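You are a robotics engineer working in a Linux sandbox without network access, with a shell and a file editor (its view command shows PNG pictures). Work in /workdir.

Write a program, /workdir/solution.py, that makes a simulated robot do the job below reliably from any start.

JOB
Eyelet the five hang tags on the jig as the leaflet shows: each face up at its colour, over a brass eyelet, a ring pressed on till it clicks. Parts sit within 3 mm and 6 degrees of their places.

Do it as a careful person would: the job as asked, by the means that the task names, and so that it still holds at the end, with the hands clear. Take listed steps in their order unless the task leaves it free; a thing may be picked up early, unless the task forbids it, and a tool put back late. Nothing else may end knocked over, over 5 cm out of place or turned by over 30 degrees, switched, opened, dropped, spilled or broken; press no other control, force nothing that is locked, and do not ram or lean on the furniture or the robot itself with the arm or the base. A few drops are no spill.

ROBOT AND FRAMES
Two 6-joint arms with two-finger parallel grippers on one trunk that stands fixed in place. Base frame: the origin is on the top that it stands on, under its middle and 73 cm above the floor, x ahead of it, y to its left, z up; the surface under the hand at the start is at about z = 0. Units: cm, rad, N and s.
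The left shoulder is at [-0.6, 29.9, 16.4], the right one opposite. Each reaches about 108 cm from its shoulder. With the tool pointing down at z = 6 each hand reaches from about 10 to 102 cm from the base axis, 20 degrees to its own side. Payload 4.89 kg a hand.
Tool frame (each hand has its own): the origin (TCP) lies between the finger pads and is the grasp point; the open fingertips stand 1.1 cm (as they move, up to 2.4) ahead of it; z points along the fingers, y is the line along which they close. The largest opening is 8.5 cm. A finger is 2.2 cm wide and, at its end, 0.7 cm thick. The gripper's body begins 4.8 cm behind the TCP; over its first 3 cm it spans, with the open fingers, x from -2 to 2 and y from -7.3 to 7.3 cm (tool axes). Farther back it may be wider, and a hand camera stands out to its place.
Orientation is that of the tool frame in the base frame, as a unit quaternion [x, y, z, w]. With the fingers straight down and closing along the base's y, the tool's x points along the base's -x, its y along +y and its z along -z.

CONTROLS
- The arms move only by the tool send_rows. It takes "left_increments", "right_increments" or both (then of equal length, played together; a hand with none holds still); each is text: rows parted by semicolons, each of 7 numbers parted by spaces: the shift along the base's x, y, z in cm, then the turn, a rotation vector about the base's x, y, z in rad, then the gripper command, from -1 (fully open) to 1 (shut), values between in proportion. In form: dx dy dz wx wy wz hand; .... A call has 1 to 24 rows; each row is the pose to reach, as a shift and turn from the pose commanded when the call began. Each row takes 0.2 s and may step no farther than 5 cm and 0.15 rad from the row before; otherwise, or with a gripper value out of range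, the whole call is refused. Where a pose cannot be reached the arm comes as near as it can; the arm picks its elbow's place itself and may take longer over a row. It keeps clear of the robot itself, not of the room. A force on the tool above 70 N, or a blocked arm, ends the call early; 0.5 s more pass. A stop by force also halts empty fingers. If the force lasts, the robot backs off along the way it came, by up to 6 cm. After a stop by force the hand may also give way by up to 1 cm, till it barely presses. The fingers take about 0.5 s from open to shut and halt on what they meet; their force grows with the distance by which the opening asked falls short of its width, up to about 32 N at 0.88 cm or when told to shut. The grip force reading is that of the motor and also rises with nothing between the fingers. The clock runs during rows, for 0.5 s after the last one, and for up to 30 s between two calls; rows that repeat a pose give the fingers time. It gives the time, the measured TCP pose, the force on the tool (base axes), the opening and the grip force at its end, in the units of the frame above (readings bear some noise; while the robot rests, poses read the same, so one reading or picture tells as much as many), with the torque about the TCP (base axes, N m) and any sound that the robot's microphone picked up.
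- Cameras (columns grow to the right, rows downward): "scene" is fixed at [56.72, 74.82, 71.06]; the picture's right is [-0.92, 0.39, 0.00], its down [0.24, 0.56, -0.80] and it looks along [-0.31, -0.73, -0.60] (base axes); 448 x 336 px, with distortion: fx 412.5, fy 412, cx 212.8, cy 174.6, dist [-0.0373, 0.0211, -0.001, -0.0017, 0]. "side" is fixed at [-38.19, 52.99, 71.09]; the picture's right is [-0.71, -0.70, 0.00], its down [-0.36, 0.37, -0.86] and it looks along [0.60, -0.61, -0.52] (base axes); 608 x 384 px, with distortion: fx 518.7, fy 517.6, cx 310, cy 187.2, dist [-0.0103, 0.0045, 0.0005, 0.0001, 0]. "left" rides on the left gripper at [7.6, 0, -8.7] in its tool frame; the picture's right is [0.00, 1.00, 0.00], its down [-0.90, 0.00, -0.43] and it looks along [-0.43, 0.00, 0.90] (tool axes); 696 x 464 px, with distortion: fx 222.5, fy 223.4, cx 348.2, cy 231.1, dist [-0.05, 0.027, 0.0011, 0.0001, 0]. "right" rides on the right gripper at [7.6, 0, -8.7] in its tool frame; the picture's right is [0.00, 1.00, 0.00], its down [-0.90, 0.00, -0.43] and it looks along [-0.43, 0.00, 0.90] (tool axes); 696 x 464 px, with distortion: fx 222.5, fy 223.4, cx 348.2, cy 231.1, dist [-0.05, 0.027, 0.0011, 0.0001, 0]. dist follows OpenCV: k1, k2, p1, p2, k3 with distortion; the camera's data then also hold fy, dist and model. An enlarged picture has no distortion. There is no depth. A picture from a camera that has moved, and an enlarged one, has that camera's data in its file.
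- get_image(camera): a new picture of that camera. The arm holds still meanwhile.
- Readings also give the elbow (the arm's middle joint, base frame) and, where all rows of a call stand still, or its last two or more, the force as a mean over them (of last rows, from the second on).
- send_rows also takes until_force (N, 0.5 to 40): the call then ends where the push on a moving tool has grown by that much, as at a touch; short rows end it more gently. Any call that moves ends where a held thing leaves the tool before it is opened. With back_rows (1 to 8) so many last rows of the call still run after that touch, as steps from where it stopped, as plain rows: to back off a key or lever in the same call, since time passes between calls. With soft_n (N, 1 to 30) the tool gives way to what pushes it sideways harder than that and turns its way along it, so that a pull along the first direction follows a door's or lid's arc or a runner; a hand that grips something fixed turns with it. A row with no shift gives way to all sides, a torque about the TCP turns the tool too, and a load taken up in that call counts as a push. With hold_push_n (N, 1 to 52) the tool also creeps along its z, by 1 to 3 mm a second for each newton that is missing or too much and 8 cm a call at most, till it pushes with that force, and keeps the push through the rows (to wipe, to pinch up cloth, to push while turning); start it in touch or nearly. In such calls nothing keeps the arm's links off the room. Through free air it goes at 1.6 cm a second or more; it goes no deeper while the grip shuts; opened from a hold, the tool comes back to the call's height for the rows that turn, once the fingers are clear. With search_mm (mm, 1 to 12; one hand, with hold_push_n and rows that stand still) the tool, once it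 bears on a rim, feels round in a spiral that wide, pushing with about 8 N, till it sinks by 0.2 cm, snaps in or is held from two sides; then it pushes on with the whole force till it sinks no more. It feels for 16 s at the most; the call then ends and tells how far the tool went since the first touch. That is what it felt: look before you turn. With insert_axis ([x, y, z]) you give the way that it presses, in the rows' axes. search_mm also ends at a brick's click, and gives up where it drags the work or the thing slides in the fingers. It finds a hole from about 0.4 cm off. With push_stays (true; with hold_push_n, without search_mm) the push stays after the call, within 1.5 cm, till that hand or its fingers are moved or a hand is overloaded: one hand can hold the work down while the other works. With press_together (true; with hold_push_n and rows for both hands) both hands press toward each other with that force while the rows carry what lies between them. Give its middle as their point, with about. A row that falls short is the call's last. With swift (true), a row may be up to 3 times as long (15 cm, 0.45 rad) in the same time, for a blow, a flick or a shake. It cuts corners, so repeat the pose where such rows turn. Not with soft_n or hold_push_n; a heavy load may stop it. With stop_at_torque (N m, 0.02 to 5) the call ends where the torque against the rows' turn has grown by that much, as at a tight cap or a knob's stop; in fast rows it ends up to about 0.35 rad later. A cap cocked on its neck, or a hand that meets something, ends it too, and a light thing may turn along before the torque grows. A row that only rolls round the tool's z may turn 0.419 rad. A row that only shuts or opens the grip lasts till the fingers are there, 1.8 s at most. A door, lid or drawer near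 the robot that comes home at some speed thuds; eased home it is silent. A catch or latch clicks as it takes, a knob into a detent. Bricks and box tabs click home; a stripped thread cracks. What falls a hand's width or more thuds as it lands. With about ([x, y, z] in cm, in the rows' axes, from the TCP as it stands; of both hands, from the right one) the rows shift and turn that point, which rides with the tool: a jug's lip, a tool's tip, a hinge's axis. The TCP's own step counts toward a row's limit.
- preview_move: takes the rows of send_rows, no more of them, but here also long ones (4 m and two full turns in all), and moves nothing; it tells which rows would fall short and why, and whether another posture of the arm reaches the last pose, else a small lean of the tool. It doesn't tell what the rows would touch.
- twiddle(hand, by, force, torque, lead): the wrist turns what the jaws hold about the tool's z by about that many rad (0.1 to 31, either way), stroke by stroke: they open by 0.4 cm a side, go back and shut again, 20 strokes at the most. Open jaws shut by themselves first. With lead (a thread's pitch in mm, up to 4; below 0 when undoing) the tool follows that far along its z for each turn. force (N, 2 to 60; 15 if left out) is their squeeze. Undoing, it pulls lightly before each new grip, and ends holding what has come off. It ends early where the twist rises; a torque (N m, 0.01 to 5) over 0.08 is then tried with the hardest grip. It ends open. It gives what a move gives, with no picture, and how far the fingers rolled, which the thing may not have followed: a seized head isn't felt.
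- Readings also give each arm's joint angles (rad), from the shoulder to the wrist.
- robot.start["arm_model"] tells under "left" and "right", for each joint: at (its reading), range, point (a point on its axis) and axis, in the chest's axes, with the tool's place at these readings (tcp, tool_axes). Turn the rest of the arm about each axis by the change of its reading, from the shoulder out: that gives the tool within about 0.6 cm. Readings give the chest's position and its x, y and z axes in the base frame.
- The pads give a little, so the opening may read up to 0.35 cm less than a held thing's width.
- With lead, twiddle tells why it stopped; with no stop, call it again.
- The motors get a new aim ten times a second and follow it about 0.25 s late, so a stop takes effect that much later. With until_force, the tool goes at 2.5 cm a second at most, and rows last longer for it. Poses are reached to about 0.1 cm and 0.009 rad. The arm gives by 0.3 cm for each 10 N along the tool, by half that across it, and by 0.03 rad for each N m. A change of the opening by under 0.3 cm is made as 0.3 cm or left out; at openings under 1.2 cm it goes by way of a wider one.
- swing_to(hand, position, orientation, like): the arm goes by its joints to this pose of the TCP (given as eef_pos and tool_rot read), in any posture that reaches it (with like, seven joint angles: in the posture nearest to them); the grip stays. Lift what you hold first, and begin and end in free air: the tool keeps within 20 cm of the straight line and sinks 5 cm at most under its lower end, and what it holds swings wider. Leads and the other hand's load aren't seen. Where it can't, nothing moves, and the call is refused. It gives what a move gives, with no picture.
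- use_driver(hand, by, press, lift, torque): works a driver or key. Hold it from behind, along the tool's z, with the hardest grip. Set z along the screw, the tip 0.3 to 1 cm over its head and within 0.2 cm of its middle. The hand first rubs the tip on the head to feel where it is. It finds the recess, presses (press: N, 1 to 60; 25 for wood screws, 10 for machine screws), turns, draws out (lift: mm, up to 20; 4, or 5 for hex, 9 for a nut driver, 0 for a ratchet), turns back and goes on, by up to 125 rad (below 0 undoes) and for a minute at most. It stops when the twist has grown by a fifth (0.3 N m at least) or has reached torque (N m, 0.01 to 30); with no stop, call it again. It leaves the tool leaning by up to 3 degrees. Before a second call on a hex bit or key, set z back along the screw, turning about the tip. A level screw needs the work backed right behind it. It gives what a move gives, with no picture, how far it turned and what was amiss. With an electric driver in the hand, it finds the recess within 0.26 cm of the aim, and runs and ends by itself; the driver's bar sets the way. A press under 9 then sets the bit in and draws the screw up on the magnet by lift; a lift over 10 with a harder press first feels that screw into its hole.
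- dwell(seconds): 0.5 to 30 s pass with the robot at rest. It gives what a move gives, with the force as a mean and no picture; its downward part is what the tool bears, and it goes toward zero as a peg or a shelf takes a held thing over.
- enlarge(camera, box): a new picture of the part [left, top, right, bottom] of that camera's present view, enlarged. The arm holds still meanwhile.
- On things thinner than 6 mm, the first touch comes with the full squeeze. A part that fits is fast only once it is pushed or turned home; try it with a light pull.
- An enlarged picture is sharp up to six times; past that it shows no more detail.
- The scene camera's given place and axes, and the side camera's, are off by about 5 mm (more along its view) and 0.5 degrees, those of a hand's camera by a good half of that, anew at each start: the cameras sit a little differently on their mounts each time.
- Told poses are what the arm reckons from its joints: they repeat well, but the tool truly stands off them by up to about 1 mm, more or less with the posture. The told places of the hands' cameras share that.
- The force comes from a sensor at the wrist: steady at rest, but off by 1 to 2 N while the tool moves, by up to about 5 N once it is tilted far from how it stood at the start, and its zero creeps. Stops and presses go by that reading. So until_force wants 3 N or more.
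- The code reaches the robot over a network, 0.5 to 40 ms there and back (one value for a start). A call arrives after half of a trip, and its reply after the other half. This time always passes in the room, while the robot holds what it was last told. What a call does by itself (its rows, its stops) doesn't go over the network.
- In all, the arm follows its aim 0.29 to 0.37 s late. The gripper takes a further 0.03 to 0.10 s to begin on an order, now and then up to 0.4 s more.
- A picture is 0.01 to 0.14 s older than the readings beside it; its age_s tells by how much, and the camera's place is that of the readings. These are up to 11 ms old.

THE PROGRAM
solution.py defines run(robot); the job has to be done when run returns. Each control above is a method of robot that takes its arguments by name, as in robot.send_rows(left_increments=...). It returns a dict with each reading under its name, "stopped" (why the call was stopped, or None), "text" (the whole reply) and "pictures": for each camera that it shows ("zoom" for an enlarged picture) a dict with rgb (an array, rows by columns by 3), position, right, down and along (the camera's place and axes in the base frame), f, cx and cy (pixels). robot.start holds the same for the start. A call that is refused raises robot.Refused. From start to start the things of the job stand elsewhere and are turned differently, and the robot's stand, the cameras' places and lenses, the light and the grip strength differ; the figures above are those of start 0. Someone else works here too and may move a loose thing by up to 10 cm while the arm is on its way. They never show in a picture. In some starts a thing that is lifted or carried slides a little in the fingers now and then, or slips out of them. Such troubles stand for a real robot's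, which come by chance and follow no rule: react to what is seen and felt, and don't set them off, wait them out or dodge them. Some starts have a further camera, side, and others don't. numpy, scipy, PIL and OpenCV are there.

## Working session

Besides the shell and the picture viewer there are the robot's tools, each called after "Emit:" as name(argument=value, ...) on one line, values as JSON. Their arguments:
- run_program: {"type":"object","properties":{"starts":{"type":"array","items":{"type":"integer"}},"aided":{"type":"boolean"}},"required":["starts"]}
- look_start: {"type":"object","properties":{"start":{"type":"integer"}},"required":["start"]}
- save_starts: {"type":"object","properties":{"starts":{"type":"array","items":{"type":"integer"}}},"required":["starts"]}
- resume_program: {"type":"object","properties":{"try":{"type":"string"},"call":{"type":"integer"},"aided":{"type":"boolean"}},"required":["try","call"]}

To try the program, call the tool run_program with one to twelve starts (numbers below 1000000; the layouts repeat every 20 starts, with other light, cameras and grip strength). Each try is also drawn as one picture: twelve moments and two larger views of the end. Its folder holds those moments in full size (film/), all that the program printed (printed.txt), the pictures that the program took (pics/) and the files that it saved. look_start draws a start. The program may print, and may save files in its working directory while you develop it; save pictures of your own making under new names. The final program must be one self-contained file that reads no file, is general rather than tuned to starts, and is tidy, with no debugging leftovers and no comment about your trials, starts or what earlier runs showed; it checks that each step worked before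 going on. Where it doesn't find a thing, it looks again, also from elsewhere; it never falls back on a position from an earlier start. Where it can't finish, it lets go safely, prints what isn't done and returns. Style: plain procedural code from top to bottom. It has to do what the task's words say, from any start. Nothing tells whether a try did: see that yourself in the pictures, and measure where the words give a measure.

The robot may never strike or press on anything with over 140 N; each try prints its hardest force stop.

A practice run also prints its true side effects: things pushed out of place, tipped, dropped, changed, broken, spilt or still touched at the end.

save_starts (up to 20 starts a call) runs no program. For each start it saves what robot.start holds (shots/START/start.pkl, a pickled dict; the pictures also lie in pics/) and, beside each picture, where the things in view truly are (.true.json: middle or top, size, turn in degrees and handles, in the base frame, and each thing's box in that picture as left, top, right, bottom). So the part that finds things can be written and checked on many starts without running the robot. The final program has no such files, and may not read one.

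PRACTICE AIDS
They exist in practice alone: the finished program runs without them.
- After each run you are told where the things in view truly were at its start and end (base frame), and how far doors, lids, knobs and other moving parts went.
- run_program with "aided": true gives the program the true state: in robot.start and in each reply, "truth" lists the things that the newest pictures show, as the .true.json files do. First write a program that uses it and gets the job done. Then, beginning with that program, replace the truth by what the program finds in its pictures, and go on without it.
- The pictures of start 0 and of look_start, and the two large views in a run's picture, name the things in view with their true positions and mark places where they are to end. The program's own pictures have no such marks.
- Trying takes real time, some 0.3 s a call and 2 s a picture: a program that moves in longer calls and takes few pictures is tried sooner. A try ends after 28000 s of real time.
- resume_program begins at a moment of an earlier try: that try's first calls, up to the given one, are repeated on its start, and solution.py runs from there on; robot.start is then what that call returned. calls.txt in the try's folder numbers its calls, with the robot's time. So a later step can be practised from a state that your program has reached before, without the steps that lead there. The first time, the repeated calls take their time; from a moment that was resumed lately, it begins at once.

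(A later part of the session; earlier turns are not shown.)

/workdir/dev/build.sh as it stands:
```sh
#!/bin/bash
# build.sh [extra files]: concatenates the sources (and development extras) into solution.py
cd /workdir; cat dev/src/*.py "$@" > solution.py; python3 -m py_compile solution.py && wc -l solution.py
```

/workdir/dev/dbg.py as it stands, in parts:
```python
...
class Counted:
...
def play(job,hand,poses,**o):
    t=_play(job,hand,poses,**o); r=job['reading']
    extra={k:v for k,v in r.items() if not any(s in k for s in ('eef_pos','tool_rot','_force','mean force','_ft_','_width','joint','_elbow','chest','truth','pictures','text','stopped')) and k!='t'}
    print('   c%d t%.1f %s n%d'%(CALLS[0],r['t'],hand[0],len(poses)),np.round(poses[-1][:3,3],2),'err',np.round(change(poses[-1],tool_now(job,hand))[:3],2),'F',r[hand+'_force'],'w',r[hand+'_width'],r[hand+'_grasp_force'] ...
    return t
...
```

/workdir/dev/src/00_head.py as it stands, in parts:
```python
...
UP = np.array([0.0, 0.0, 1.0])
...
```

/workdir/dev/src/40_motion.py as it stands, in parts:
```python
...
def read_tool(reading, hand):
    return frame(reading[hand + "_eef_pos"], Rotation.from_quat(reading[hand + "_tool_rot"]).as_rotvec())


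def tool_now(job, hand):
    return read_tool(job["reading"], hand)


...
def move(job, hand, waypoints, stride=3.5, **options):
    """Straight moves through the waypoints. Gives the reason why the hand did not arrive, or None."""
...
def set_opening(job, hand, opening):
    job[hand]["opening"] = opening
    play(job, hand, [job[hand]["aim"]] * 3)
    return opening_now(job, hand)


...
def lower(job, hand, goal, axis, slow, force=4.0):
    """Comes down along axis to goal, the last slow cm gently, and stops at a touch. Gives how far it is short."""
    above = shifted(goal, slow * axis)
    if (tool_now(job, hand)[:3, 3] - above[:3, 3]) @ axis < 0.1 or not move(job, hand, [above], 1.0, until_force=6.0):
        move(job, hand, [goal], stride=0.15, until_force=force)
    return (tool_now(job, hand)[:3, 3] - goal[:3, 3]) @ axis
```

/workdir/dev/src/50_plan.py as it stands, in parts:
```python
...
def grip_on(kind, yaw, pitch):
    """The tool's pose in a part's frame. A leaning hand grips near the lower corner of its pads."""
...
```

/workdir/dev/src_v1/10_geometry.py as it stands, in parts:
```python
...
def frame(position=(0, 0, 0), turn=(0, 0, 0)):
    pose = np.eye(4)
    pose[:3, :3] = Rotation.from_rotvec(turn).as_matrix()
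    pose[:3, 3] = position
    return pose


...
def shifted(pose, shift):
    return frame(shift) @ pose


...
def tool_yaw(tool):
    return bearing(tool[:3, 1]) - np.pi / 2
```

View /workdir/runs/015_start7/film.png

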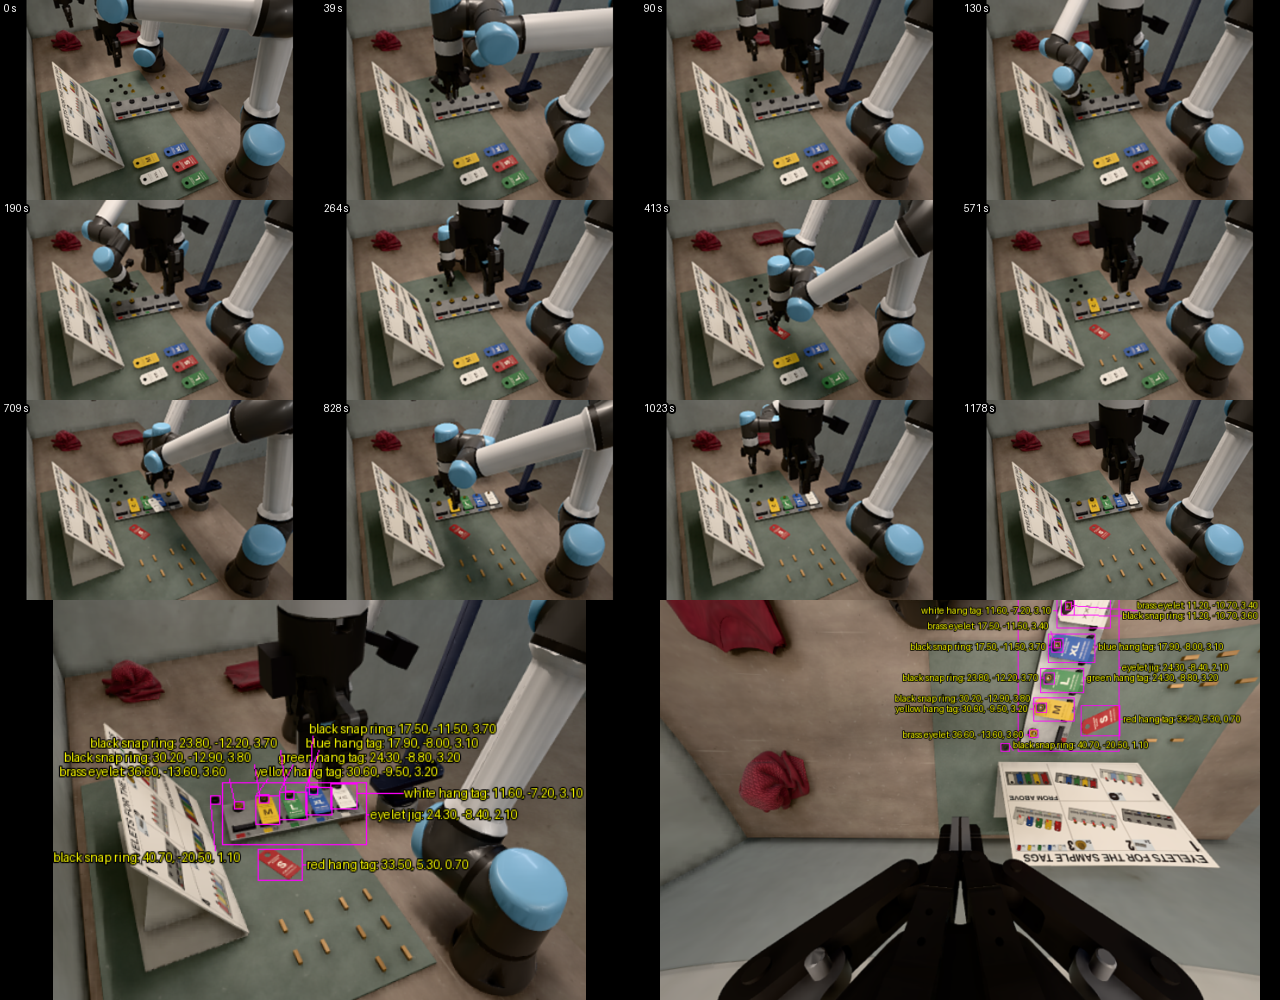

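```bash
cd /workdir; python3 dev/story.py 015_start7 | cut -c1-1500; grep -n "fill 0 tag" runs/015_start7/log.txt
```

```text
0 eyelet: v029=.76(4.6 -29.6 0.11 t0.00) take:T@c111 lay:T@c123 
1 eyelet: v034=.68(8.7 -29.6 0.51 t3.09) take:F@c153 v035=.83(8.7 -29.5 -0.17 t0.00) take:F@c161 v036=.68(8.7 -29.6 0.48 t3.09) take:F@c191 v037=.79(8.7 -29.6 -0.01 t0.00) take:F@c203 v038=.74(8.7 -29.5 0.13 t0.00) take:T@c238 lay:T@c249 
2 eyelet: v043=.73(10.3 -19.5 -0.04 t0.00) take:T@c258 lay:T@c269 
3 eyelet: v048=.77(26.2 -22.5 0.60 t0.00) take:T@c278 DROP[ 19.6 -13.4 10.4] lay:F@c281 [look v049] v050=.83(22.0 -15.8 0.27 t0.00) v051=.77(21.9 -15.7 0.59 t0.00) take:T@c294 lay:T@c305 
4 eyelet: v056=.75(26.2 -28.0 0.60 t0.00) take:T@c314 lay:T@c325 
0 tag: v061=.93(27.2 28.3 1.53 t0.00) take:T@c336 DROP[34.6 0.5 9.9] lay:F@c339 [look v062] v063=.86(35.1 2.4 0.48 t0.04) v064=.94(35.1 2.3 0.64 t0.00) take:F@c358 [look v065] v066=.89(35.1 2.3 0.66 t0.03) v067=.93(35.2 2.2 0.62 t0.01) take:F@c372 [look v068] v069=.90(35.1 2.2 0.65 t0.03) v070=.93(35.1 2.2 0.63 t0.00) take:F@c386 [look v071] v072=.89(35.1 2.2 0.67 t0.03) v073=.94(35.1 2.3 0.65 t0.00) take:F@c400 [look v074] v075=.90(35.1 2.2 0.69 t0.03) v076=.94(35.1 2.2 0.60 t0.01) take:F@c414 [look v077] v078=.89(35.1 2.3 0.66 t0.04) v079=.94(35.1 2.2 0.64 t0.00) take:F@c428 [look v080] v081=.89(35.1 2.2 0.66 t0.03) v082=.94(35.1 2.2 0.65 t0.00) take:F@c442 [look v083] v084=.89(35.1 2.3 0.66 t0.03) v085=.93(35.1 2.2 0.62 t0.01) take:F@c456 [look v086] v087=.89(35.0 2.2 0.68 t0.04) v088=.94(35.0 2.2 0.63 t0.00) take:F@c470 [look v089] v090=.90(35.0 2.2 0.66 t0.03) v091=.95(35.0 2.2 0.65 t0.01) take:F@c484 [look v092] v093=.89(35.0 2.2 0.66 t0.03) v094=.93(35.0 2.2 0.61 t0.01) take:F@c498 
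1 tag: v095=.97(40.2 20.8 1.53 t0.00) take:T@c507 DROP[ 24.9 -11.3  9.9] lay:F@c510 [look v096] v097=.93(34.9 2.2 0.60 t0.01) v098=.88(26.2 -11.0 3.24 t0.07) v099=.88(26.2 -11.0 3.25 t0.08) take:T@c527 lay:T@c538 
2 tag: v104=.89(27.2 35.5 1.53 t0.00) take:T@c549 DROP[36.9 12.2 9.8] lay:F@c552 [look v105] v106=.82(37.3 14.5 0.84 t0.12) v107=.92(37.4 14.5 0.79 t0.12) take:T@c565 thread!1.064 lay:T@c585 
3 tag: v115=.94(27.2 20.8 1.52 t0.01) take:T@c594 DROP[ 23. -11.2  9.9] lay:F@c597 [look v116] v117=.59(23.7 -12.3 3.48 t0.16) v118=.85(24.0 -10.1 3.33 t0.10) v119=.86(23.9 -10.0 3.45 t0.08) take:T@c614 lay:T@c624 
4 tag: v123=.96(40.2 28.2 1.55 t0.00) take:T@c636 DROP[18.9 -9.  9.7] lay:F@c639 [look v124] v125=.83(21.4 -8.4 3.46 t0.03) v126=.87(21.4 -8.4 3.62 t0.01) take:T@c655 lay:T@c665 
0 tag: v130=.94(35.0 2.2 0.64 t0.00) take:F@c678 [look v131] v132=.90(35.0 2.2 0.65 t0.04) v133=.95(35.0 2.2 0.65 t0.00) take:F@c692 [look v134] v135=.89(35.0 2.2 0.65 t0.03) v136=.93(35.0 2.1 0.61 t0.01) take:F@c706 [look v137] v138=.88(35.0 2.2 0.66 t0.04) v139=.94(35.0 2.2 0.65 t0.00) take:F@c720 [look v140] v141=.88(35.0 2.1 0.63 t0.04) v142=.94(35.0 2.2 0.65 t0.00) take:F@c734 [look v143] v144=.89(35.0 2.1 0.66 t0.03) v145=.94(35.0 2.1 0.64 t0.01) take:F@c748 [look v146] v147=.88(34.9 2.1 0.65 t0.04) v148=.93(35.0 2.1 0.62 t0.01) take:F@c762 [look v149] v150=.90(34.9 2.1 0.65 t0.04) v151=.95(34.9 2.1 0.65 t0.00) take:F@c776 [look v152] v153=.89(35.0 2.1 0.68 t0.03) v154=.93(34.9 2.1 0.62 t0.01) take:F@c790 [look v155] v156=.89(35.0 2.1 0.64 t0.03) v157=.94(34.9 2.1 0.65 t0.00) take:F@c804 [look v158] v159=.90(35.0 2.1 0.66 t0.03) v160=.94(35.0 2.1 0.64 t0.00) take:F@c818 [look v161] v162=.89(34.9 2.1 0.64 t0.03) v163=.94(34.9 2.1 0.61 t0.01) take:F@c832 
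1 ring: v164=.63(30.4 -22.5 0.46 t0.00) take:F@c838 v165=.67(30.3 -22.5 0.54 t0.00) take:T@c847 lay:T@c858 press:T@c870 
2 ring: v171=.72(31.9 -35.9 0.54 t0.00) take:T@c879 thread!0.680 lay:T@c899 press:T@c910 
3 ring: v180=.71(36.6 -27.0 0.51 t0.00) take:T@c919 DROP[ 29.6 -18.2 10.2] lay:F@c922 [look v181] v182=.83(32.1 -20.7 0.50 t0.00) v183=.77(32.1 -20.8 0.57 t0.00) take:T@c935 lay:T@c946 press:T@c958 
4 ring: v189=.68(30.9 -29.1 0.53 t0.00) take:T@c967 DROP[ 13.3 -11.5 10.8] lay:F@c970 [look v190] v191=.83(14.6 -16.6 0.04 t0.00) v192=.73(14.6 -16.6 -0.02 t0.00) take:T@c983 lay:T@c994 press:T@c1006
361:> fill 0 tag
731:> fill 0 tag
```

```bash
cd /workdir; sed -n 361,440p runs/015_start7/log.txt | cut -c1-230; echo ......; sed -n '/^> fill 1 eyelet/,/^> fill 2 eyelet/p' runs/015_start7/log.txt | grep -v "preview no" | cut -c1-200 | head -70
```

```text
> fill 0 tag
   c327 t285.2 r n21 [ 38. -33.  48.] err [ 0.05 -0.02  0.06] F [-0.9, 0.6, -0.2] w 2.0 0.0   
> take <[27.15 28.3   1.67] [ 0.    -0.014  0.05 ]> left
   c330 t289.1 l n15 [26.22 28.26  8.59] err [-0.    0.01  0.04] F [-0.1, -0.2, 0.7] w 6.25 0.0   
tag v061 0.932 <[27.16 28.31  1.53] [0.002 0.004 0.05 ]>
   c332 t290.2 l n2 [26.27 28.26  6.46] err [-0.02 -0.01  0.01] F [0.1, 0.0, 1.1] w 5.24 0.0   
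   c333 t291.7 l n3 [26.27 28.26  4.96] err [ 0.01  0.01 -0.03] F [-0.4, -0.4, 0.9] w 5.24 0.1 {'until_force': 6.0}  
   c334 t294.5 l n11 [26.27 28.26  3.46] err [ 0.03  0.01 -0.01] F [-0.1, -0.2, 0.6] w 5.24 0.1 {'until_force': 4.0}  
   c335 t296.6 l n3 [26.28 28.26  3.46] err [ 0.03 -0.01  0.  ] F [0.0, -0.2, 0.7] w 4.19 34.3   
   c336 t298.2 l n5 [26.29 28.26  8.46] err [-0.   -0.01  0.02] F [0.0, 0.1, 0.3] w 4.19 34.1   
< take True c336
> lay left 0
   c338 t302.1 DROPPED row 13 [34.6  0.5  9.9] None left the tool
   c339 t303.6 l n3 [33.83 -4.82  9.94] err [ 0.01  0.02 -0.01] F [-0.1, 0.6, 0.4] w 3.31 0.1   
< lay False c339
> survey [tag] [33.84 -4.8 ]
   c341 t307.8 l n18 [39.63 27.93 42.19] err [0.01 0.05 0.05] F [-0.8, -0.1, 0.1] w 3.31 0.1   
   c342 t309.4 l n5 [38. 33. 48.] err [0.08 0.   0.02] F [0.0, 0.0, 0.4] w 3.31 0.1   
   c344 t313.7 r n16 [33.84 -4.8  17.  ] err [-0.05  0.05 -0.05] F [-0.8, 0.2, 0.5] w 8.51 0.0   
suspects v062 tag [[0.830 [40.032 20.81   1.492]] [0.810 [34.904  2.216  0.999]] [0.790 [27.073 20.841  1.411]] [0.700 [38.937 18.919  3.309]] [0.640 [34.125  1.669  3.128]] [0.570 [20.307 21.122  1.47 ]] [0.540 [31.697  8.27   1.
tag v063 0.864 <[35.12  2.38  0.48] [-0.03   0.023 -1.108]>
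< survey None c346
   c348 t318.8 r n16 [ 38. -33.  48.] err [-0.01  0.    0.02] F [-0.5, 0.5, 0.0] w 8.51 0.0   
> take <[35.12  2.38  0.48] [-0.03   0.023 -1.108]> left
   c351 t323.7 l n20 [34.71  3.28  7.23] err [ 0.04  0.01 -0.08] F [0.0, 0.1, 0.7] w 6.19 0.1   
tag v064 0.946 <[35.15  2.27  0.64] [ 0.005 -0.    -1.114]>
   c353 t324.8 l n2 [34.68  3.15  5.39] err [-0.02  0.   -0.03] F [-0.4, 0.1, 0.6] w 5.2 0.2   
   c354 t326.3 l n3 [34.68  3.15  3.89] err [ 0.01 -0.01 -0.02] F [-0.4, 0.3, 0.5] w 5.2 0.1 {'until_force': 6.0}  
   c355 t328.7 l n11 [34.68  3.15  2.39] err [0.07 0.01 0.37] F [0.1, 0.4, 1.3] w 5.2 0.1 {'until_force': 4.0} stopped in row 10 (left hand): the force on the tool changed by as much as was asked; the  
   c356 t330.1 l n3 [34.75  3.16  2.76] err [-0.04 -0.07  0.39] F [-2.6, 1.5, 10.7] w 3.37 2.0   
   c357 t332.0 l n3 [34.71  3.09  3.15] err [-0.01 -0.01  0.02] F [0.0, 0.1, 0.1] w 4.91 0.1   
   c358 t333.6 l n5 [34.71  3.09  8.16] err [-0.01  0.12 -0.37] F [-0.3, 0.0, 0.1] w 4.91 0.1   
< take False c358
> survey [tag] [35.122  2.379]
   c360 t336.7 l n12 [35.12  2.38 17.  ] err [ 0.05 -0.03  0.01] F [-0.3, 0.0, 0.2] w 8.51 0.1   
suspects v065 tag [[0.840 [40.279 28.243  1.493]] [0.830 [ 30.493 -13.693   1.483]] [0.830 [40.188 20.786  1.581]] [0.820 [27.195 20.808  1.515]] [0.820 [35.087  2.276  0.833]] [0.820 [ 37.151 -14.434   1.561]] [0.710 [39.157 26.1
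tag v066 0.899 <[35.15  2.27  0.66] [-0.032  0.017 -1.115]>
< survey None c362
> take <[35.15  2.27  0.66] [-0.032  0.017 -1.115]> left
   c365 t341.2 l n12 [33.85  4.99  7.4 ] err [ 0.02 -0.05 -0.02] F [-0.2, 0.1, 0.7] w 6.25 0.0   
tag v067 0.938 <[35.16  2.24  0.62] [ 0.002  0.006 -1.114]>
   c367 t342.4 l n2 [33.82  4.92  5.38] err [-0.04 -0.01  0.02] F [-0.4, -0.1, 0.5] w 5.24 0.0   
   c368 t343.8 l n3 [33.82  4.92  3.88] err [-0.01 -0.02 -0.02] F [-0.6, 0.1, 0.1] w 5.24 0.0 {'until_force': 6.0}  
   c369 t346.3 l n11 [33.82  4.92  2.38] err [ 0.02 -0.03  0.38] F [-0.3, 0.6, 1.1] w 5.24 0.1 {'until_force': 4.0} stopped in row 10 (left hand): the force on the tool changed by as much as was asked; the  
   c370 t347.7 l n3 [33.84  4.89  2.76] err [-0.01 -0.04  0.38] F [-1.6, 1.4, 11.0] w 3.37 1.8   
   c371 t349.6 l n3 [33.83  4.85  3.14] err [-0.01  0.01  0.02] F [-0.5, 0.3, 0.1] w 4.91 0.0   
   c372 t351.2 l n5 [33.83  4.85  8.15] err [-0.05  0.01 -0.41] F [-0.2, 0.1, -0.2] w 4.91 0.1   
< take False c372
> survey [tag] [35.145  2.274]
   c374 t354.3 l n12 [35.15  2.27 17.  ] err [0.01 0.05 0.05] F [-0.6, 0.3, -0.4] w 8.51 0.1   
suspects v068 tag [[0.830 [ 30.422 -13.707   1.479]] [0.830 [40.156 28.068  1.603]] [0.830 [40.153 20.721  1.585]] [0.820 [35.024  2.227  0.825]] [0.810 [ 37.079 -14.454   1.563]] [0.810 [27.163 20.78   1.482]] [0.730 [39.093 19.3
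tag v069 0.909 <[35.11  2.24  0.65] [-0.03   0.016 -1.118]>
< survey None c376
> take <[35.11  2.24  0.65] [-0.03   0.016 -1.118]> left
   c379 t358.8 l n12 [32.94  6.75  7.39] err [-0.01 -0.02 -0.  ] F [-0.1, 0.5, 0.6] w 6.25 0.1   
tag v070 0.939 <[35.12  2.24  0.63] [ 0.002  0.004 -1.116]>
   c381 t359.9 l n2 [32.9   6.71  5.4 ] err [ 0.03 -0.   -0.04] F [-0.4, 0.0, 0.1] w 5.24 0.1   
   c382 t361.4 l n3 [32.9   6.71  3.9 ] err [ 0.03 -0.01  0.02] F [-0.5, -0.2, 0.4] w 5.24 0.1 {'until_force': 6.0}  
   c383 t364.0 l n12 [32.9   6.71  2.4 ] err [ 0.06 -0.    0.35] F [-0.5, 0.3, 1.1] w 5.24 0.1 {'until_force': 4.0} stopped in row 11 (left hand): the force on the tool changed by as much as was asked; the  
   c384 t366.1 l n3 [32.96  6.71  2.75] err [-0.03 -0.03  0.37] F [-2.2, 0.0, 10.5] w 3.28 0.7   
   c385 t368.0 l n3 [32.93  6.68  3.12] err [0.   0.01 0.01] F [-0.4, 0.5, -0.2] w 4.97 0.1   
   c386 t369.6 l n5 [32.93  6.68  8.12] err [-0.03  0.01 -0.33] F [-0.4, 0.2, -0.4] w 4.97 0.1   
< take False c386
> survey [tag] [35.107  2.236]
   c388 t372.7 l n12 [35.11  2.24 17.  ] err [-0.02 -0.02 -0.02] F [-0.4, 0.5, -0.3] w 8.51 0.1   
suspects v071 tag [[0.840 [ 30.394 -13.701   1.464]] [0.830 [40.172 20.762  1.575]] [0.830 [40.235 28.203  1.501]] [0.820 [35.048  2.254  0.821]] [0.820 [27.179 20.794  1.504]] [0.810 [ 37.05  -14.453   1.553]] [0.730 [39.223 26.2
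tag v072 0.892 <[35.12  2.25  0.67] [-0.031  0.016 -1.117]>
< survey None c390
> take <[35.12  2.25  0.67] [-0.031  0.016 -1.117]> left
   c393 t377.1 l n12 [34.7   3.17  7.42] err [ 0.07  0.07 -0.07] F [-0.6, 0.2, 0.5] w 6.25 0.0   
tag v073 0.946 <[35.12  2.26  0.65] [ 0.004 -0.    -1.117]>
   c395 t378.3 l n2 [34.65  3.14  5.4 ] err [-0.06  0.02 -0.  ] F [-0.6, 0.1, 0.3] w 5.24 0.2   
   c396 t379.7 l n3 [34.65  3.14  3.9 ] err [ 0.01 -0.01 -0.01] F [-0.4, 0.0, 0.7] w 5.24 0.2 {'until_force': 6.0}  
   c397 t382.1 l n11 [34.65  3.14  2.4 ] err [ 0.05 -0.04  0.38] F [-0.4, 0.5, 1.0] w 5.24 0.6 {'until_force': 4.0} stopped in row 10 (left hand): the force on the tool changed by as much as was asked; the  
   c398 t383.6 l n3 [34.7   3.1   2.78] err [ 0.02 -0.02  0.38] F [-2.6, 1.1, 10.7] w 3.37 1.2   
   c399 t385.4 l n3 [34.72  3.08  3.16] err [0.   0.   0.02] F [-1.0, 0.0, 0.0] w 4.97 0.0   
   c400 t387.1 l n5 [34.72  3.08  8.17] err [-0.09  0.05 -0.44] F [-0.3, 0.5, 0.2] w 4.97 0.0   
< take False c400
> survey [tag] [35.118  2.251]
   c402 t390.1 l n12 [35.12  2.25 17.  ] err [0.07 0.02 0.03] F [-0.5, 0.2, -0.1] w 8.51 0.1   
......
> fill 1 eyelet
   c125 t137.7 r n19 [ 38. -33.  48.] err [ 0.02 -0.02  0.02] F [-0.6, 0.2, -0.2] w 1.96 0.2   
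> take <[  8.72 -29.41   0.18] [ 0. -0.  0.]> right
   c152 t143.4 r n21 [  8.94 -28.86   8.25] err [-0.01 -0.04  0.  ] F [0.5, 0.5, 1.0] w 3.17 0.0   
eyelet v034 0.680 <[  8.67 -29.58   0.51] [-3.095  0.    -0.023]>
colour  eyelet [78.707 55.515  1.63 ] 65.480804
< take False c153
> take <[  8.67 -29.58   0.51] [-3.095  0.001 -0.023]> right
   c160 t145.6 r n6 [  9.51 -28.6    7.11] err [-0.04  0.02 -0.02] F [0.4, 0.3, 0.5] w 4.16 0.1   
eyelet v035 0.833 <[  8.65 -29.52  -0.17] [0. 0. 0.]>
colour  eyelet [125.814  90.785  16.465] 91.83461
< take False c161
   c163 t150.5 r n20 [ 38. -33.  48.] err [ 0.08 -0.03  0.02] F [-1.0, 0.4, 0.3] w 4.16 0.0   
> take <[  8.65 -29.52  -0.17] [ 0.     0.    -0.001]> right
   c190 t156.2 r n21 [  8.88 -28.98   7.89] err [-0.02 -0.02 -0.02] F [0.7, 0.2, 0.5] w 3.17 0.0   
eyelet v036 0.684 <[  8.66 -29.57   0.48] [-3.091  0.    -0.03 ]>
colour  eyelet [78.824 56.157  1.483] 66.00751
< take False c191
> take <[  8.66 -29.57   0.48] [-3.091  0.002 -0.029]> right
   c202 t157.7 r n2 [  9.12 -28.36   7.08] err [ 0.02  0.04 -0.03] F [0.5, 0.0, 0.6] w 4.16 0.2   
eyelet v037 0.793 <[  8.69 -29.56  -0.01] [ 0.  0. -0.]>
colour  eyelet [109.869  79.575   9.08 ] 85.6416
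< take False c203
   c205 t162.8 r n21 [ 38. -33.  48.] err [ 0.   -0.01  0.06] F [-0.7, -0.4, -0.5] w 4.16 0.0   
> take <[  8.69 -29.56  -0.01] [ 0.     0.    -0.002]> right
   c232 t168.5 r n21 [  8.91 -29.01   8.06] err [ 0.03 -0.03  0.02] F [0.2, 0.0, 0.3] w 3.17 0.1   
eyelet v038 0.746 <[  8.68 -29.54   0.13] [-0. -0.  0.]>
colour  eyelet [81.955 58.784  2.678] 67.69118
   c234 t169.6 r n2 [  8.91 -29.     6.19] err [-0.03  0.04  0.02] F [0.9, 0.1, 1.0] w 2.16 0.0   
   c235 t171.1 r n3 [  8.91 -29.     4.69] err [-0.03  0.01 -0.04] F [0.1, 0.3, 1.0] w 2.16 0.0 {'until_force': 6.0}  
   c236 t173.9 r n11 [  8.91 -29.     3.19] err [0.05 0.02 0.02] F [0.2, 0.2, 0.6] w 2.16 0.0 {'until_force': 4.0}  
   c237 t175.3 r n3 [  8.93 -28.99   3.2 ] err [0.02 0.02 0.01] F [0.3, 0.1, 0.6] w 1.21 27.2   
   c238 t177.0 r n5 [  8.93 -28.98   8.2 ] err [-0.   -0.01  0.02] F [0.1, -0.1, -0.3] w 1.21 26.7   
< take True c238
> lay right 1
   c240 t180.2 r n13 [29.46 -6.44 10.94] err [-0.02  0.   -0.02] F [0.0, -0.7, 0.4] w 1.21 27.0   
jig v039 0.902 <[24.16 -8.48  2.05] [-0.012 -0.029  3.03 ]> [0.902 0.902 0.111 0.493]
grip eyelet v040 0.838 <[28.91 -6.79  7.82] [ 0.018 -0.006  0.679]> [ 0.037 -0.003 -0.005  0.004  0.    -0.   ] [0.838 0.828 0.558 0.521 0.423]
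seat anvil v041 0.796 <[ 30.11 -12.96   2.86] [ 0.02   0.006 -1.683]> [ 0.014 -0.01  -0.027 -0.     0.     0.   ]
   c244 t182.9 r n7 [ 30.51 -12.67   8.06] err [-0.   -0.05  0.02] F [0.2, 0.2, 0.7] w 1.21 26.8   
   c245 t184.1 r n2 [ 30.52 -12.66   7.26] err [-0.01  0.04  0.02] F [0.2, 0.0, 0.4] w 1.21 27.2 {'until_force': 6.0}  
   c246 t186.5 r n11 [ 30.53 -12.64   5.81] err [0.02 0.04 0.32] F [0.3, 0.2, 1.1] w 1.21 27.0 {'until_force': 4.0} stopped in row 10 (right hand): the force on the tool changed by as much as was aske
thread  eyelet 0.169 [ 0.018  0.041  0.17  -0.003  0.001  0.003]
   c247 t188.0 r n3 [ 30.55 -12.6    6.13] err [0. 0. 0.] F [0.3, -0.1, 0.7] w 2.0 0.1   
   c248 t189.6 r n5 [ 30.55 -12.6   11.13] err [ 0.   -0.07  0.05] F [0.6, 0.4, 0.3] w 2.0 0.1   
seated eyelet v042 0.813 <[ 30.08 -12.97   2.87] [ 0.016 -0.003 -1.683]> [ 0.015 -0.013 -0.015  0.004 -0.008  0.   ]
colour  eyelet [166.323 122.629  30.501] 113.97506
< lay True c249
< fill right c249
> fill 2 eyelet
```

```bash
cd /workdir; cat dev/show.py | head -60; python3 dev/show.py runs/015_start7 3 0.6 34 35 36 37 38 64; grep -n "w 4.1[0-9] 3" runs/014*/log.txt | head -0; grep -B12 -A3 "^< take True" runs/014*/log.txt | grep -A12 "^tag v.* 0\.[56][0-9]*\] \[" | cut -c1-200 | head -60
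```

```text
# show.py run out cols scale filter...  : overlays of the noted fits
exec(open('/workdir/dev/lib.py').read())
def notes(run):
    f=open(run+'/notes.pkl','rb'); N=[]
    while True:
        try: N.append(pickle.load(f))
        except Exception: return N
if __name__=='__main__':
    run,cols,sc=sys.argv[1],int(sys.argv[2]),float(sys.argv[3]); N=notes(run); ims=[]
    for a in sys.argv[4:]:
        ids=[int(a)] if a.isdigit() else [n[1] for n in N if n[0].startswith(a) and n[1] is not None]
        for i in dict.fromkeys(ids):
            v=load_view(f'{run}/v{i:03d}.pkl'); items=[]; txt='v%d'%i
            for w,j,x in N:
                k=w.split()[-1]
                if j==i and (k in SHAPES or k=='jig') and len(x)>1 and isinstance(x[1],np.ndarray):
                    items.append((SHAPES[k] if k in SHAPES else jig_shape(()),x[1])); txt+=' %s %.2f'%(w,x[0])
            im=overlay(v,items); cv2.putText(im,txt,(5,22),0,0.8,(0,255,255),2); ims.append(im)
    sheet(ims,cols,'/workdir/dev/m.png',sc)
```

View /workdir/dev/m.png

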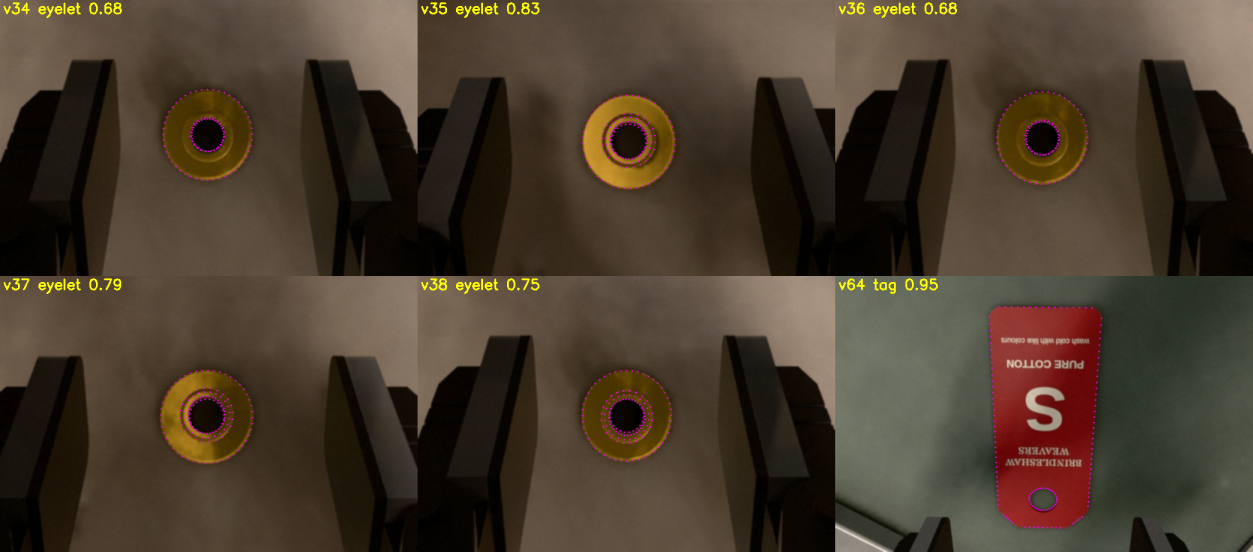

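```bash
cd /workdir; ls runs; f=runs/014*/log.txt; grep -n -A9 -E "^tag v[0-9]+ 0\.[89][0-9]* <\[ *-?[0-9.]+ +-?[0-9.]+ +0\.[4-7]" $f | grep -E "^[0-9]+.tag|  c[0-9]|< take" | cut -c1-190 | head -70; for f in runs/012*/log.txt runs/011*/log.txt; do grep -H -A9 -E "^tag v[0-9]+ 0\.[89][0-9]* <\[ *-?[0-9.]+ +-?[0-9.]+ +0\.[4-7]" $f | grep -E "tag v|  c[0-9]|< take" | cut -c1-200 | head -24; done
```

```text
002_start0
003_start26
004_start0
005_start7
006_start0
007_start0
007_start21
007_start42
007_start8
008_start0
009_start0
010_start0
011_start0
011_start4
012_start0
012_start1
012_start2
012_start3
012_start4
012_start5
013_start6
013_start7
013_start8
014_start6
015_start7
703:tag v222 0.913 <[29.26 31.8   0.58] [ 0.001  0.004 -0.017]>
704-< take None c619
706-   c622 t725.4 l n8 [28.74 31.81  7.59] err [-0.   -0.04 -0.  ] F [-0.2, 1.6, 0.7] w 6.19 0.1   
707:tag v223 0.892 <[29.27 31.78  0.66] [-0.003 -0.005 -0.017]>
708-   c624 t726.5 l n2 [28.73 31.8   5.68] err [ 0.04 -0.03  0.  ] F [0.3, 1.3, 0.9] w 5.21 0.1   
709-   c625 t728.0 l n3 [28.73 31.8   4.18] err [-0.03  0.   -0.01] F [0.0, 1.1, 0.0] w 5.21 0.0 {'until_force': 6.0}  
710-   c626 t730.6 l n11 [28.73 31.8   2.68] err [ 0.02 -0.01  0.25] F [-0.6, 0.2, 0.6] w 5.21 0.0 {'until_force': 4.0} stopped in row 11 (left hand): the force on the tool changed by as muc
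711-   c627 t732.6 l n3 [28.75 31.79  2.93] err [0.01 0.02 0.17] F [1.2, 1.5, 3.3] w 4.2 34.2   
712-   c628 t734.3 l n5 [28.75 31.8   7.99] err [-0.05 -0.01 -0.08] F [0.6, 0.7, -1.3] w 4.2 34.0   
713-< take left c628
715-   c630 t737.6 l n13 [27.91 -1.01 10.5 ] err [ 0.01 -0.03 -0.03] F [0.3, 1.9, -0.3] w 4.2 34.4   
790:tag v237 0.929 <[40.63 15.01  0.72] [-0.011  0.124 -0.037]>
793-   c697 t816.1 l n7 [39.86 15.05  7.6 ] err [ 0.02  0.07 -0.01] F [0.6, 0.1, 1.0] w 6.19 0.0   
794-tag v238 0.975 <[40.55 14.96  0.83] [ 0.     0.134 -0.035]>
795-   c699 t817.2 l n2 [39.79 14.98  5.72] err [-0.01  0.04  0.06] F [0.5, 0.0, 1.8] w 5.21 0.1   
796-   c700 t818.6 l n3 [39.79 14.98  4.22] err [-0.    0.05 -0.02] F [0.3, 0.1, 1.3] w 5.21 0.1 {'until_force': 6.0}  
797-   c701 t821.4 l n11 [39.79 14.98  2.72] err [-0.   -0.02  0.08] F [0.0, -0.1, 2.2] w 5.21 0.6 {'until_force': 4.0}  
798-   c702 t822.9 l n3 [39.79 14.97  2.75] err [ 0.01 -0.05  0.22] F [-0.7, 0.7, 6.4] w 4.25 29.7   
799-   c703 t824.5 l n5 [39.8  14.92  7.97] err [-0.08  0.   -0.21] F [0.0, -0.3, 0.0] w 4.25 29.4   
```

```bash
cd /workdir; cat > dev/exp4.py <<'EOF'

def run(robot):
    hand='left'
    job=dict(robot=Counted(robot),reading=robot.start,clicks=0)
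    job[hand]=dict(aim=read_tool(robot.start,hand),opening=5.2,held=None,parked=False)
    t0=job[hand]['aim']; yaw=tool_yaw(t0)
    tag=frame((t0[0,3],t0[1,3],0.6),(0,0,yaw))@frame((1,0,0))
    def trial(name,pitch,extra,steps,final,start=5.2,hold=None):
        tool=tag@grip_on('tag',0,pitch)
        job[hand]['opening']=start
        move(job,hand,[shifted(tool,2*UP)])
        s=lower(job,hand,tool,UP,1.2)
        z0=tool_now(job,hand)[2,3]
        if extra: play(job,hand,[shifted(job[hand]['aim'],-extra*UP)]*2,pressing=True)
        f0=job['reading']['left_force'][2]
        for o in steps:
            job[hand]['opening']=o
            play(job,hand,[job[hand]['aim']]*2,pressing=True)
        job[hand]['opening']=final
        play(job,hand,[job[hand]['aim']]*3,pressing=True,**({'hold_push_n':hold} if hold else {}))
        r=job['reading']; w,f,g,z=r['left_width'],r['left_force'][2],r['left_grasp_force'],r['left_eef_pos'][2]
        a=job[hand]['aim']
        play(job,hand,[shifted(a,0.5*UP),shifted(a,1.2*UP),shifted(a,1.2*UP)])
        w2,g2=job['reading']['left_width'],job['reading']['left_grasp_force']
        play(job,hand,[shifted(a,0.8*UP),shifted(a,0.35*UP),shifted(a,0.35*UP)])
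        set_opening(job,hand,5.2)
        print('%-14s pitch %.2f short %.2f z0 %.2f f0 %.1f | w %.2f F %.1f g %.1f z %.2f | lifted w %.2f g %.1f'%(name,pitch,s,z0,f0,w,f,g,z,w2,g2))
    for pitch in (0,0.15,0.3):
        trial('plain',pitch,0,[],3.3)
        trial('pressed',pitch,0.25,[],3.3)
        trial('gentle',pitch,0,[],3.9)
        trial('stepped',pitch,0,[4.7,4.35,4.0],3.3)
        trial('near',pitch,0,[],3.3,start=4.7)
        trial('near gentle',pitch,0.15,[],3.9,start=4.7)
EOF
bash dev/build.sh dev/dbg.py dev/exp4.py
```

```text
1644 solution.py
```

Emit:
resume_program(try="015_start7", call=354)

```text
start 7: the program ran to its end; ended at 523 s after 141 calls; force stops 1, the hardest at 70 N; side effects: none; picture: runs/016_start7/film.png
truly, at the start (base frame, cm): eyelet jig middle [24.3, -8.4, 2.1], turned 174.0 degrees; brass eyelet middle [10.4, -19.5, 0.6], turned -89.0 degrees; red hang tag middle [23.8, 28.2, 1.6], turned -87.0 degrees; brass eyelet middle [8.8, -29.5, 0.6], turned 117.0 degrees; yellow hang tag middle [36.8, 21.0, 1.6], turned -92.0 degrees; brass eyelet middle [4.6, -29.6, 0.6], turned 92.0 degrees; green hang tag middle [23.8, 35.4, 1.6], turned -88.0 degrees; brass eyelet middle [26.3, -22.5, 1.2], turned -90.0 degrees; blue hang tag middle [23.8, 21.0, 1.6], turned -93.0 degrees; brass eyelet middle [26.3, -28.0, 1.2], turned -90.0 degrees; white hang tag middle [36.8, 28.2, 1.6], turned -89.0 degrees; black snap ring middle [30.4, -22.5, 1.1], turned 150.0 degrees; black snap ring middle [31.0, -29.1, 1.1], turned 125.0 degrees; black snap ring middle [32.0, -35.9, 1.1], turned 91.0 degrees; black snap ring middle [40.7, -20.5, 1.1], turned 33.0 degrees; black snap ring middle [36.7, -27.0, 1.1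], turned 86.0 degrees
truly, at the end (base frame, cm): eyelet jig middle [24.3, -8.4, 2.1], turned 174.0 degrees; brass eyelet middle [23.9, -12.2, 3.5], turned -95.0 degrees; red hang tag middle [33.6, 5.9, 0.7], turned -157.0 degrees; brass eyelet middle [30.2, -12.9, 3.5], turned 88.0 degrees; yellow hang tag middle [36.8, 21.0, 1.6], turned -92.0 degrees; brass eyelet middle [36.6, -13.6, 3.6], turned 40.0 degrees; green hang tag middle [23.8, 35.4, 1.6], turned -88.0 degrees; brass eyelet middle [17.5, -11.5, 3.4], turned -131.0 degrees; blue hang tag middle [23.8, 21.0, 1.6], turned -93.0 degrees; brass eyelet middle [11.2, -10.7, 3.4], turned -29.0 degrees; white hang tag middle [36.8, 28.2, 1.6], turned -89.0 degrees; black snap ring middle [30.4, -22.5, 1.1], turned 150.0 degrees; black snap ring middle [31.0, -29.1, 1.1], turned 125.0 degrees; black snap ring middle [32.0, -35.9, 1.1], turned 91.0 degrees; black snap ring middle [40.7, -20.5, 1.1], turned 33.0 degrees; black snap ring middle [36.7, -27.0, 1.1], turned 86.0 degrees
plain          pitch 0.00 short 0.31 z0 2.70 f0 1.4 | w 3.37 F 11.0 g 1.0 z 3.16 | lifted w 3.31 g 0.0
pressed        pitch 0.00 short 0.31 z0 2.70 f0 5.9 | w 3.28 F 5.4 g 0.1 z 3.16 | lifted w 3.28 g 0.1
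gentle         pitch 0.00 short 0.32 z0 2.71 f0 1.0 | w 3.64 F 9.4 g 1.4 z 3.11 | lifted w 3.89 g 0.0
stepped        pitch 0.00 short 0.33 z0 2.72 f0 1.1 | w 3.37 F 9.6 g 0.2 z 3.14 | lifted w 3.37 g 0.1
near           pitch 0.00 short 0.40 z0 2.79 f0 0.9 | w 3.40 F 9.1 g 0.8 z 3.14 | lifted w 3.37 g 0.1
near gentle    pitch 0.00 short 0.40 z0 2.79 f0 3.8 | w 3.83 F 13.0 g 2.9 z 3.08 | lifted w 3.76 g 0.0
plain          pitch 0.15 short 0.30 z0 2.83 f0 0.8 | w 4.19 F 5.5 g 34.4 z 3.03 | lifted w 4.19 g 34.4
pressed        pitch 0.15 short 0.32 z0 2.85 f0 6.0 | w 4.19 F 10.9 g 33.7 z 3.01 | lifted w 4.19 g 34.4
gentle         pitch 0.15 short 0.32 z0 2.85 f0 1.2 | w 4.19 F 8.5 g 19.8 z 3.02 | lifted w 4.19 g 20.0
stepped        pitch 0.15 short 0.30 z0 2.83 f0 1.2 | w 4.16 F 5.4 g 33.1 z 3.02 | lifted w 4.16 g 33.2
near           pitch 0.15 short 0.41 z0 2.94 f0 1.0 | w 4.19 F 4.1 g 34.7 z 3.04 | lifted w 4.19 g 34.4
near gentle    pitch 0.15 short 0.42 z0 2.95 f0 3.6 | w 4.19 F 5.8 g 20.5 z 3.03 | lifted w 4.19 g 19.9
plain          pitch 0.30 short 0.33 z0 2.94 f0 1.2 | w 4.19 F 10.5 g 34.5 z 3.13 | lifted w 4.19 g 34.3
pressed        pitch 0.30 short 0.32 z0 2.93 f0 6.1 | w 4.19 F 12.1 g 34.6 z 3.12 | lifted w 4.19 g 33.8
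gentle         pitch 0.30 short 0.34 z0 2.95 f0 0.9 | w 4.19 F 6.8 g 20.5 z 3.09 | lifted w 4.19 g 20.0
stepped        pitch 0.30 short 0.32 z0 2.93 f0 0.9 | w 4.19 F 6.8 g 34.1 z 3.13 | lifted w 4.19 g 33.7
near           pitch 0.30 short 0.41 z0 3.02 f0 0.6 | w 4.19 F 3.1 g 34.1 z 3.12 | lifted w 4.16 g 35.2
near gentle    pitch 0.30 short 0.43 z0 3.04 f0 3.3 | w 4.19 F 6.2 g 20.1 z 3.11 | lifted w 4.19 g 20.2
```

```bash
cd /workdir; grep -n -B3 -A3 "stopped" runs/016_start7/log.txt | grep -v "changed by as much" | grep -B3 -A3 stopped | cut -c1-260 | head -30
```

```text
8-   c8 t337.2 l n2 [34.7   3.12  4.39] err [ 0.01 -0.06  0.03] F [0.0, 0.3, -0.1] w 5.2 0.1   
9-   c9 t338.4 l n2 [34.7   3.12  3.59] err [-0.03 -0.02  0.  ] F [-0.1, 0.3, 0.8] w 5.2 0.1 {'until_force': 6.0}  
11-   c11 t341.8 l n2 [34.69  3.06  2.45] err [0.   0.03 0.24] F [-0.8, 1.0, 5.9] w 5.24 0.3 {'pressing': True}  
12:   c12 t342.9 l n3 [34.69  3.06  2.45] err [ 0.06 -0.02  0.71] F [0.4, -0.4, 5.4] w 3.28 0.1 {'pressing': True} stopped in row 1 (left hand): the force on the tool passed its limit at 70 N (the readings {'stops so far': '1, the hardest at 70 N'}
13-   c13 t344.1 l n3 [34.75  3.04  4.36] err [-0.03  0.03 -0.25] F [-0.5, 0.2, 0.2] w 3.28 0.1   {'stops so far': '1, the hardest at 70 N'}
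14-   c14 t345.3 l n3 [34.75  3.04  3.51] err [-0.01  0.   -0.01] F [-0.3, -0.2, 0.4] w 3.28 0.2   {'stops so far': '1, the hardest at 70 N'}
15-   c15 t346.8 l n3 [34.75  3.04  3.51] err [-0.01  0.   -0.01] F [-0.1, -0.1, 0.5] w 5.17 0.1   {'stops so far': '1, the hardest at 70 N'}
--
41-   c41 t382.9 l n2 [34.7   3.12  3.59] err [ 0.03  0.   -0.02] F [0.0, 0.5, 0.6] w 4.75 0.1 {'until_force': 6.0}  {'stops so far': '1, the hardest at 70 N'}
43-   c43 t385.9 l n2 [34.71  3.1   2.64] err [0.   0.   0.15] F [-0.7, 0.6, 3.8] w 4.75 0.7 {'pressing': True}  {'stops so far': '1, the hardest at 70 N'}
44-   c44 t387.4 l n3 [34.71  3.1   2.64] err [0.01 0.   0.44] F [-3.9, 1.8, 13.0] w 3.83 2.9 {'pressing': True}  {'stops so far': '1, the hardest at 70 N'}
45:   c45 t388.3 l n3 [34.71  3.1   3.84] err [-0.02  0.   -0.04] F [-0.3, 0.0, 0.1] w 3.76 0.0  stopped in row 3 (left hand): the held thing left the tool; the commanded pose is now the  {'stops so far': '1, the hardest at 70 N'}
46-   c46 t389.6 l n3 [34.71  3.1   2.99] err [-0.04  0.01  0.11] F [-0.7, 0.4, 2.9] w 3.76 0.1   {'stops so far': '1, the hardest at 70 N'}
47-   c47 t391.0 l n3 [34.7   3.1   3.03] err [-0.04 -0.   -0.05] F [-0.5, 0.7, 0.3] w 5.24 0.1   {'stops so far': '1, the hardest at 70 N'}
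48-   c48 t392.2 l n3 [34.74  3.03  4.53] err [-0.01  0.02  0.02] F [-0.3, 0.1, 0.2] w 5.24 0.0   {'stops so far': '1, the hardest at 70 N'}
```

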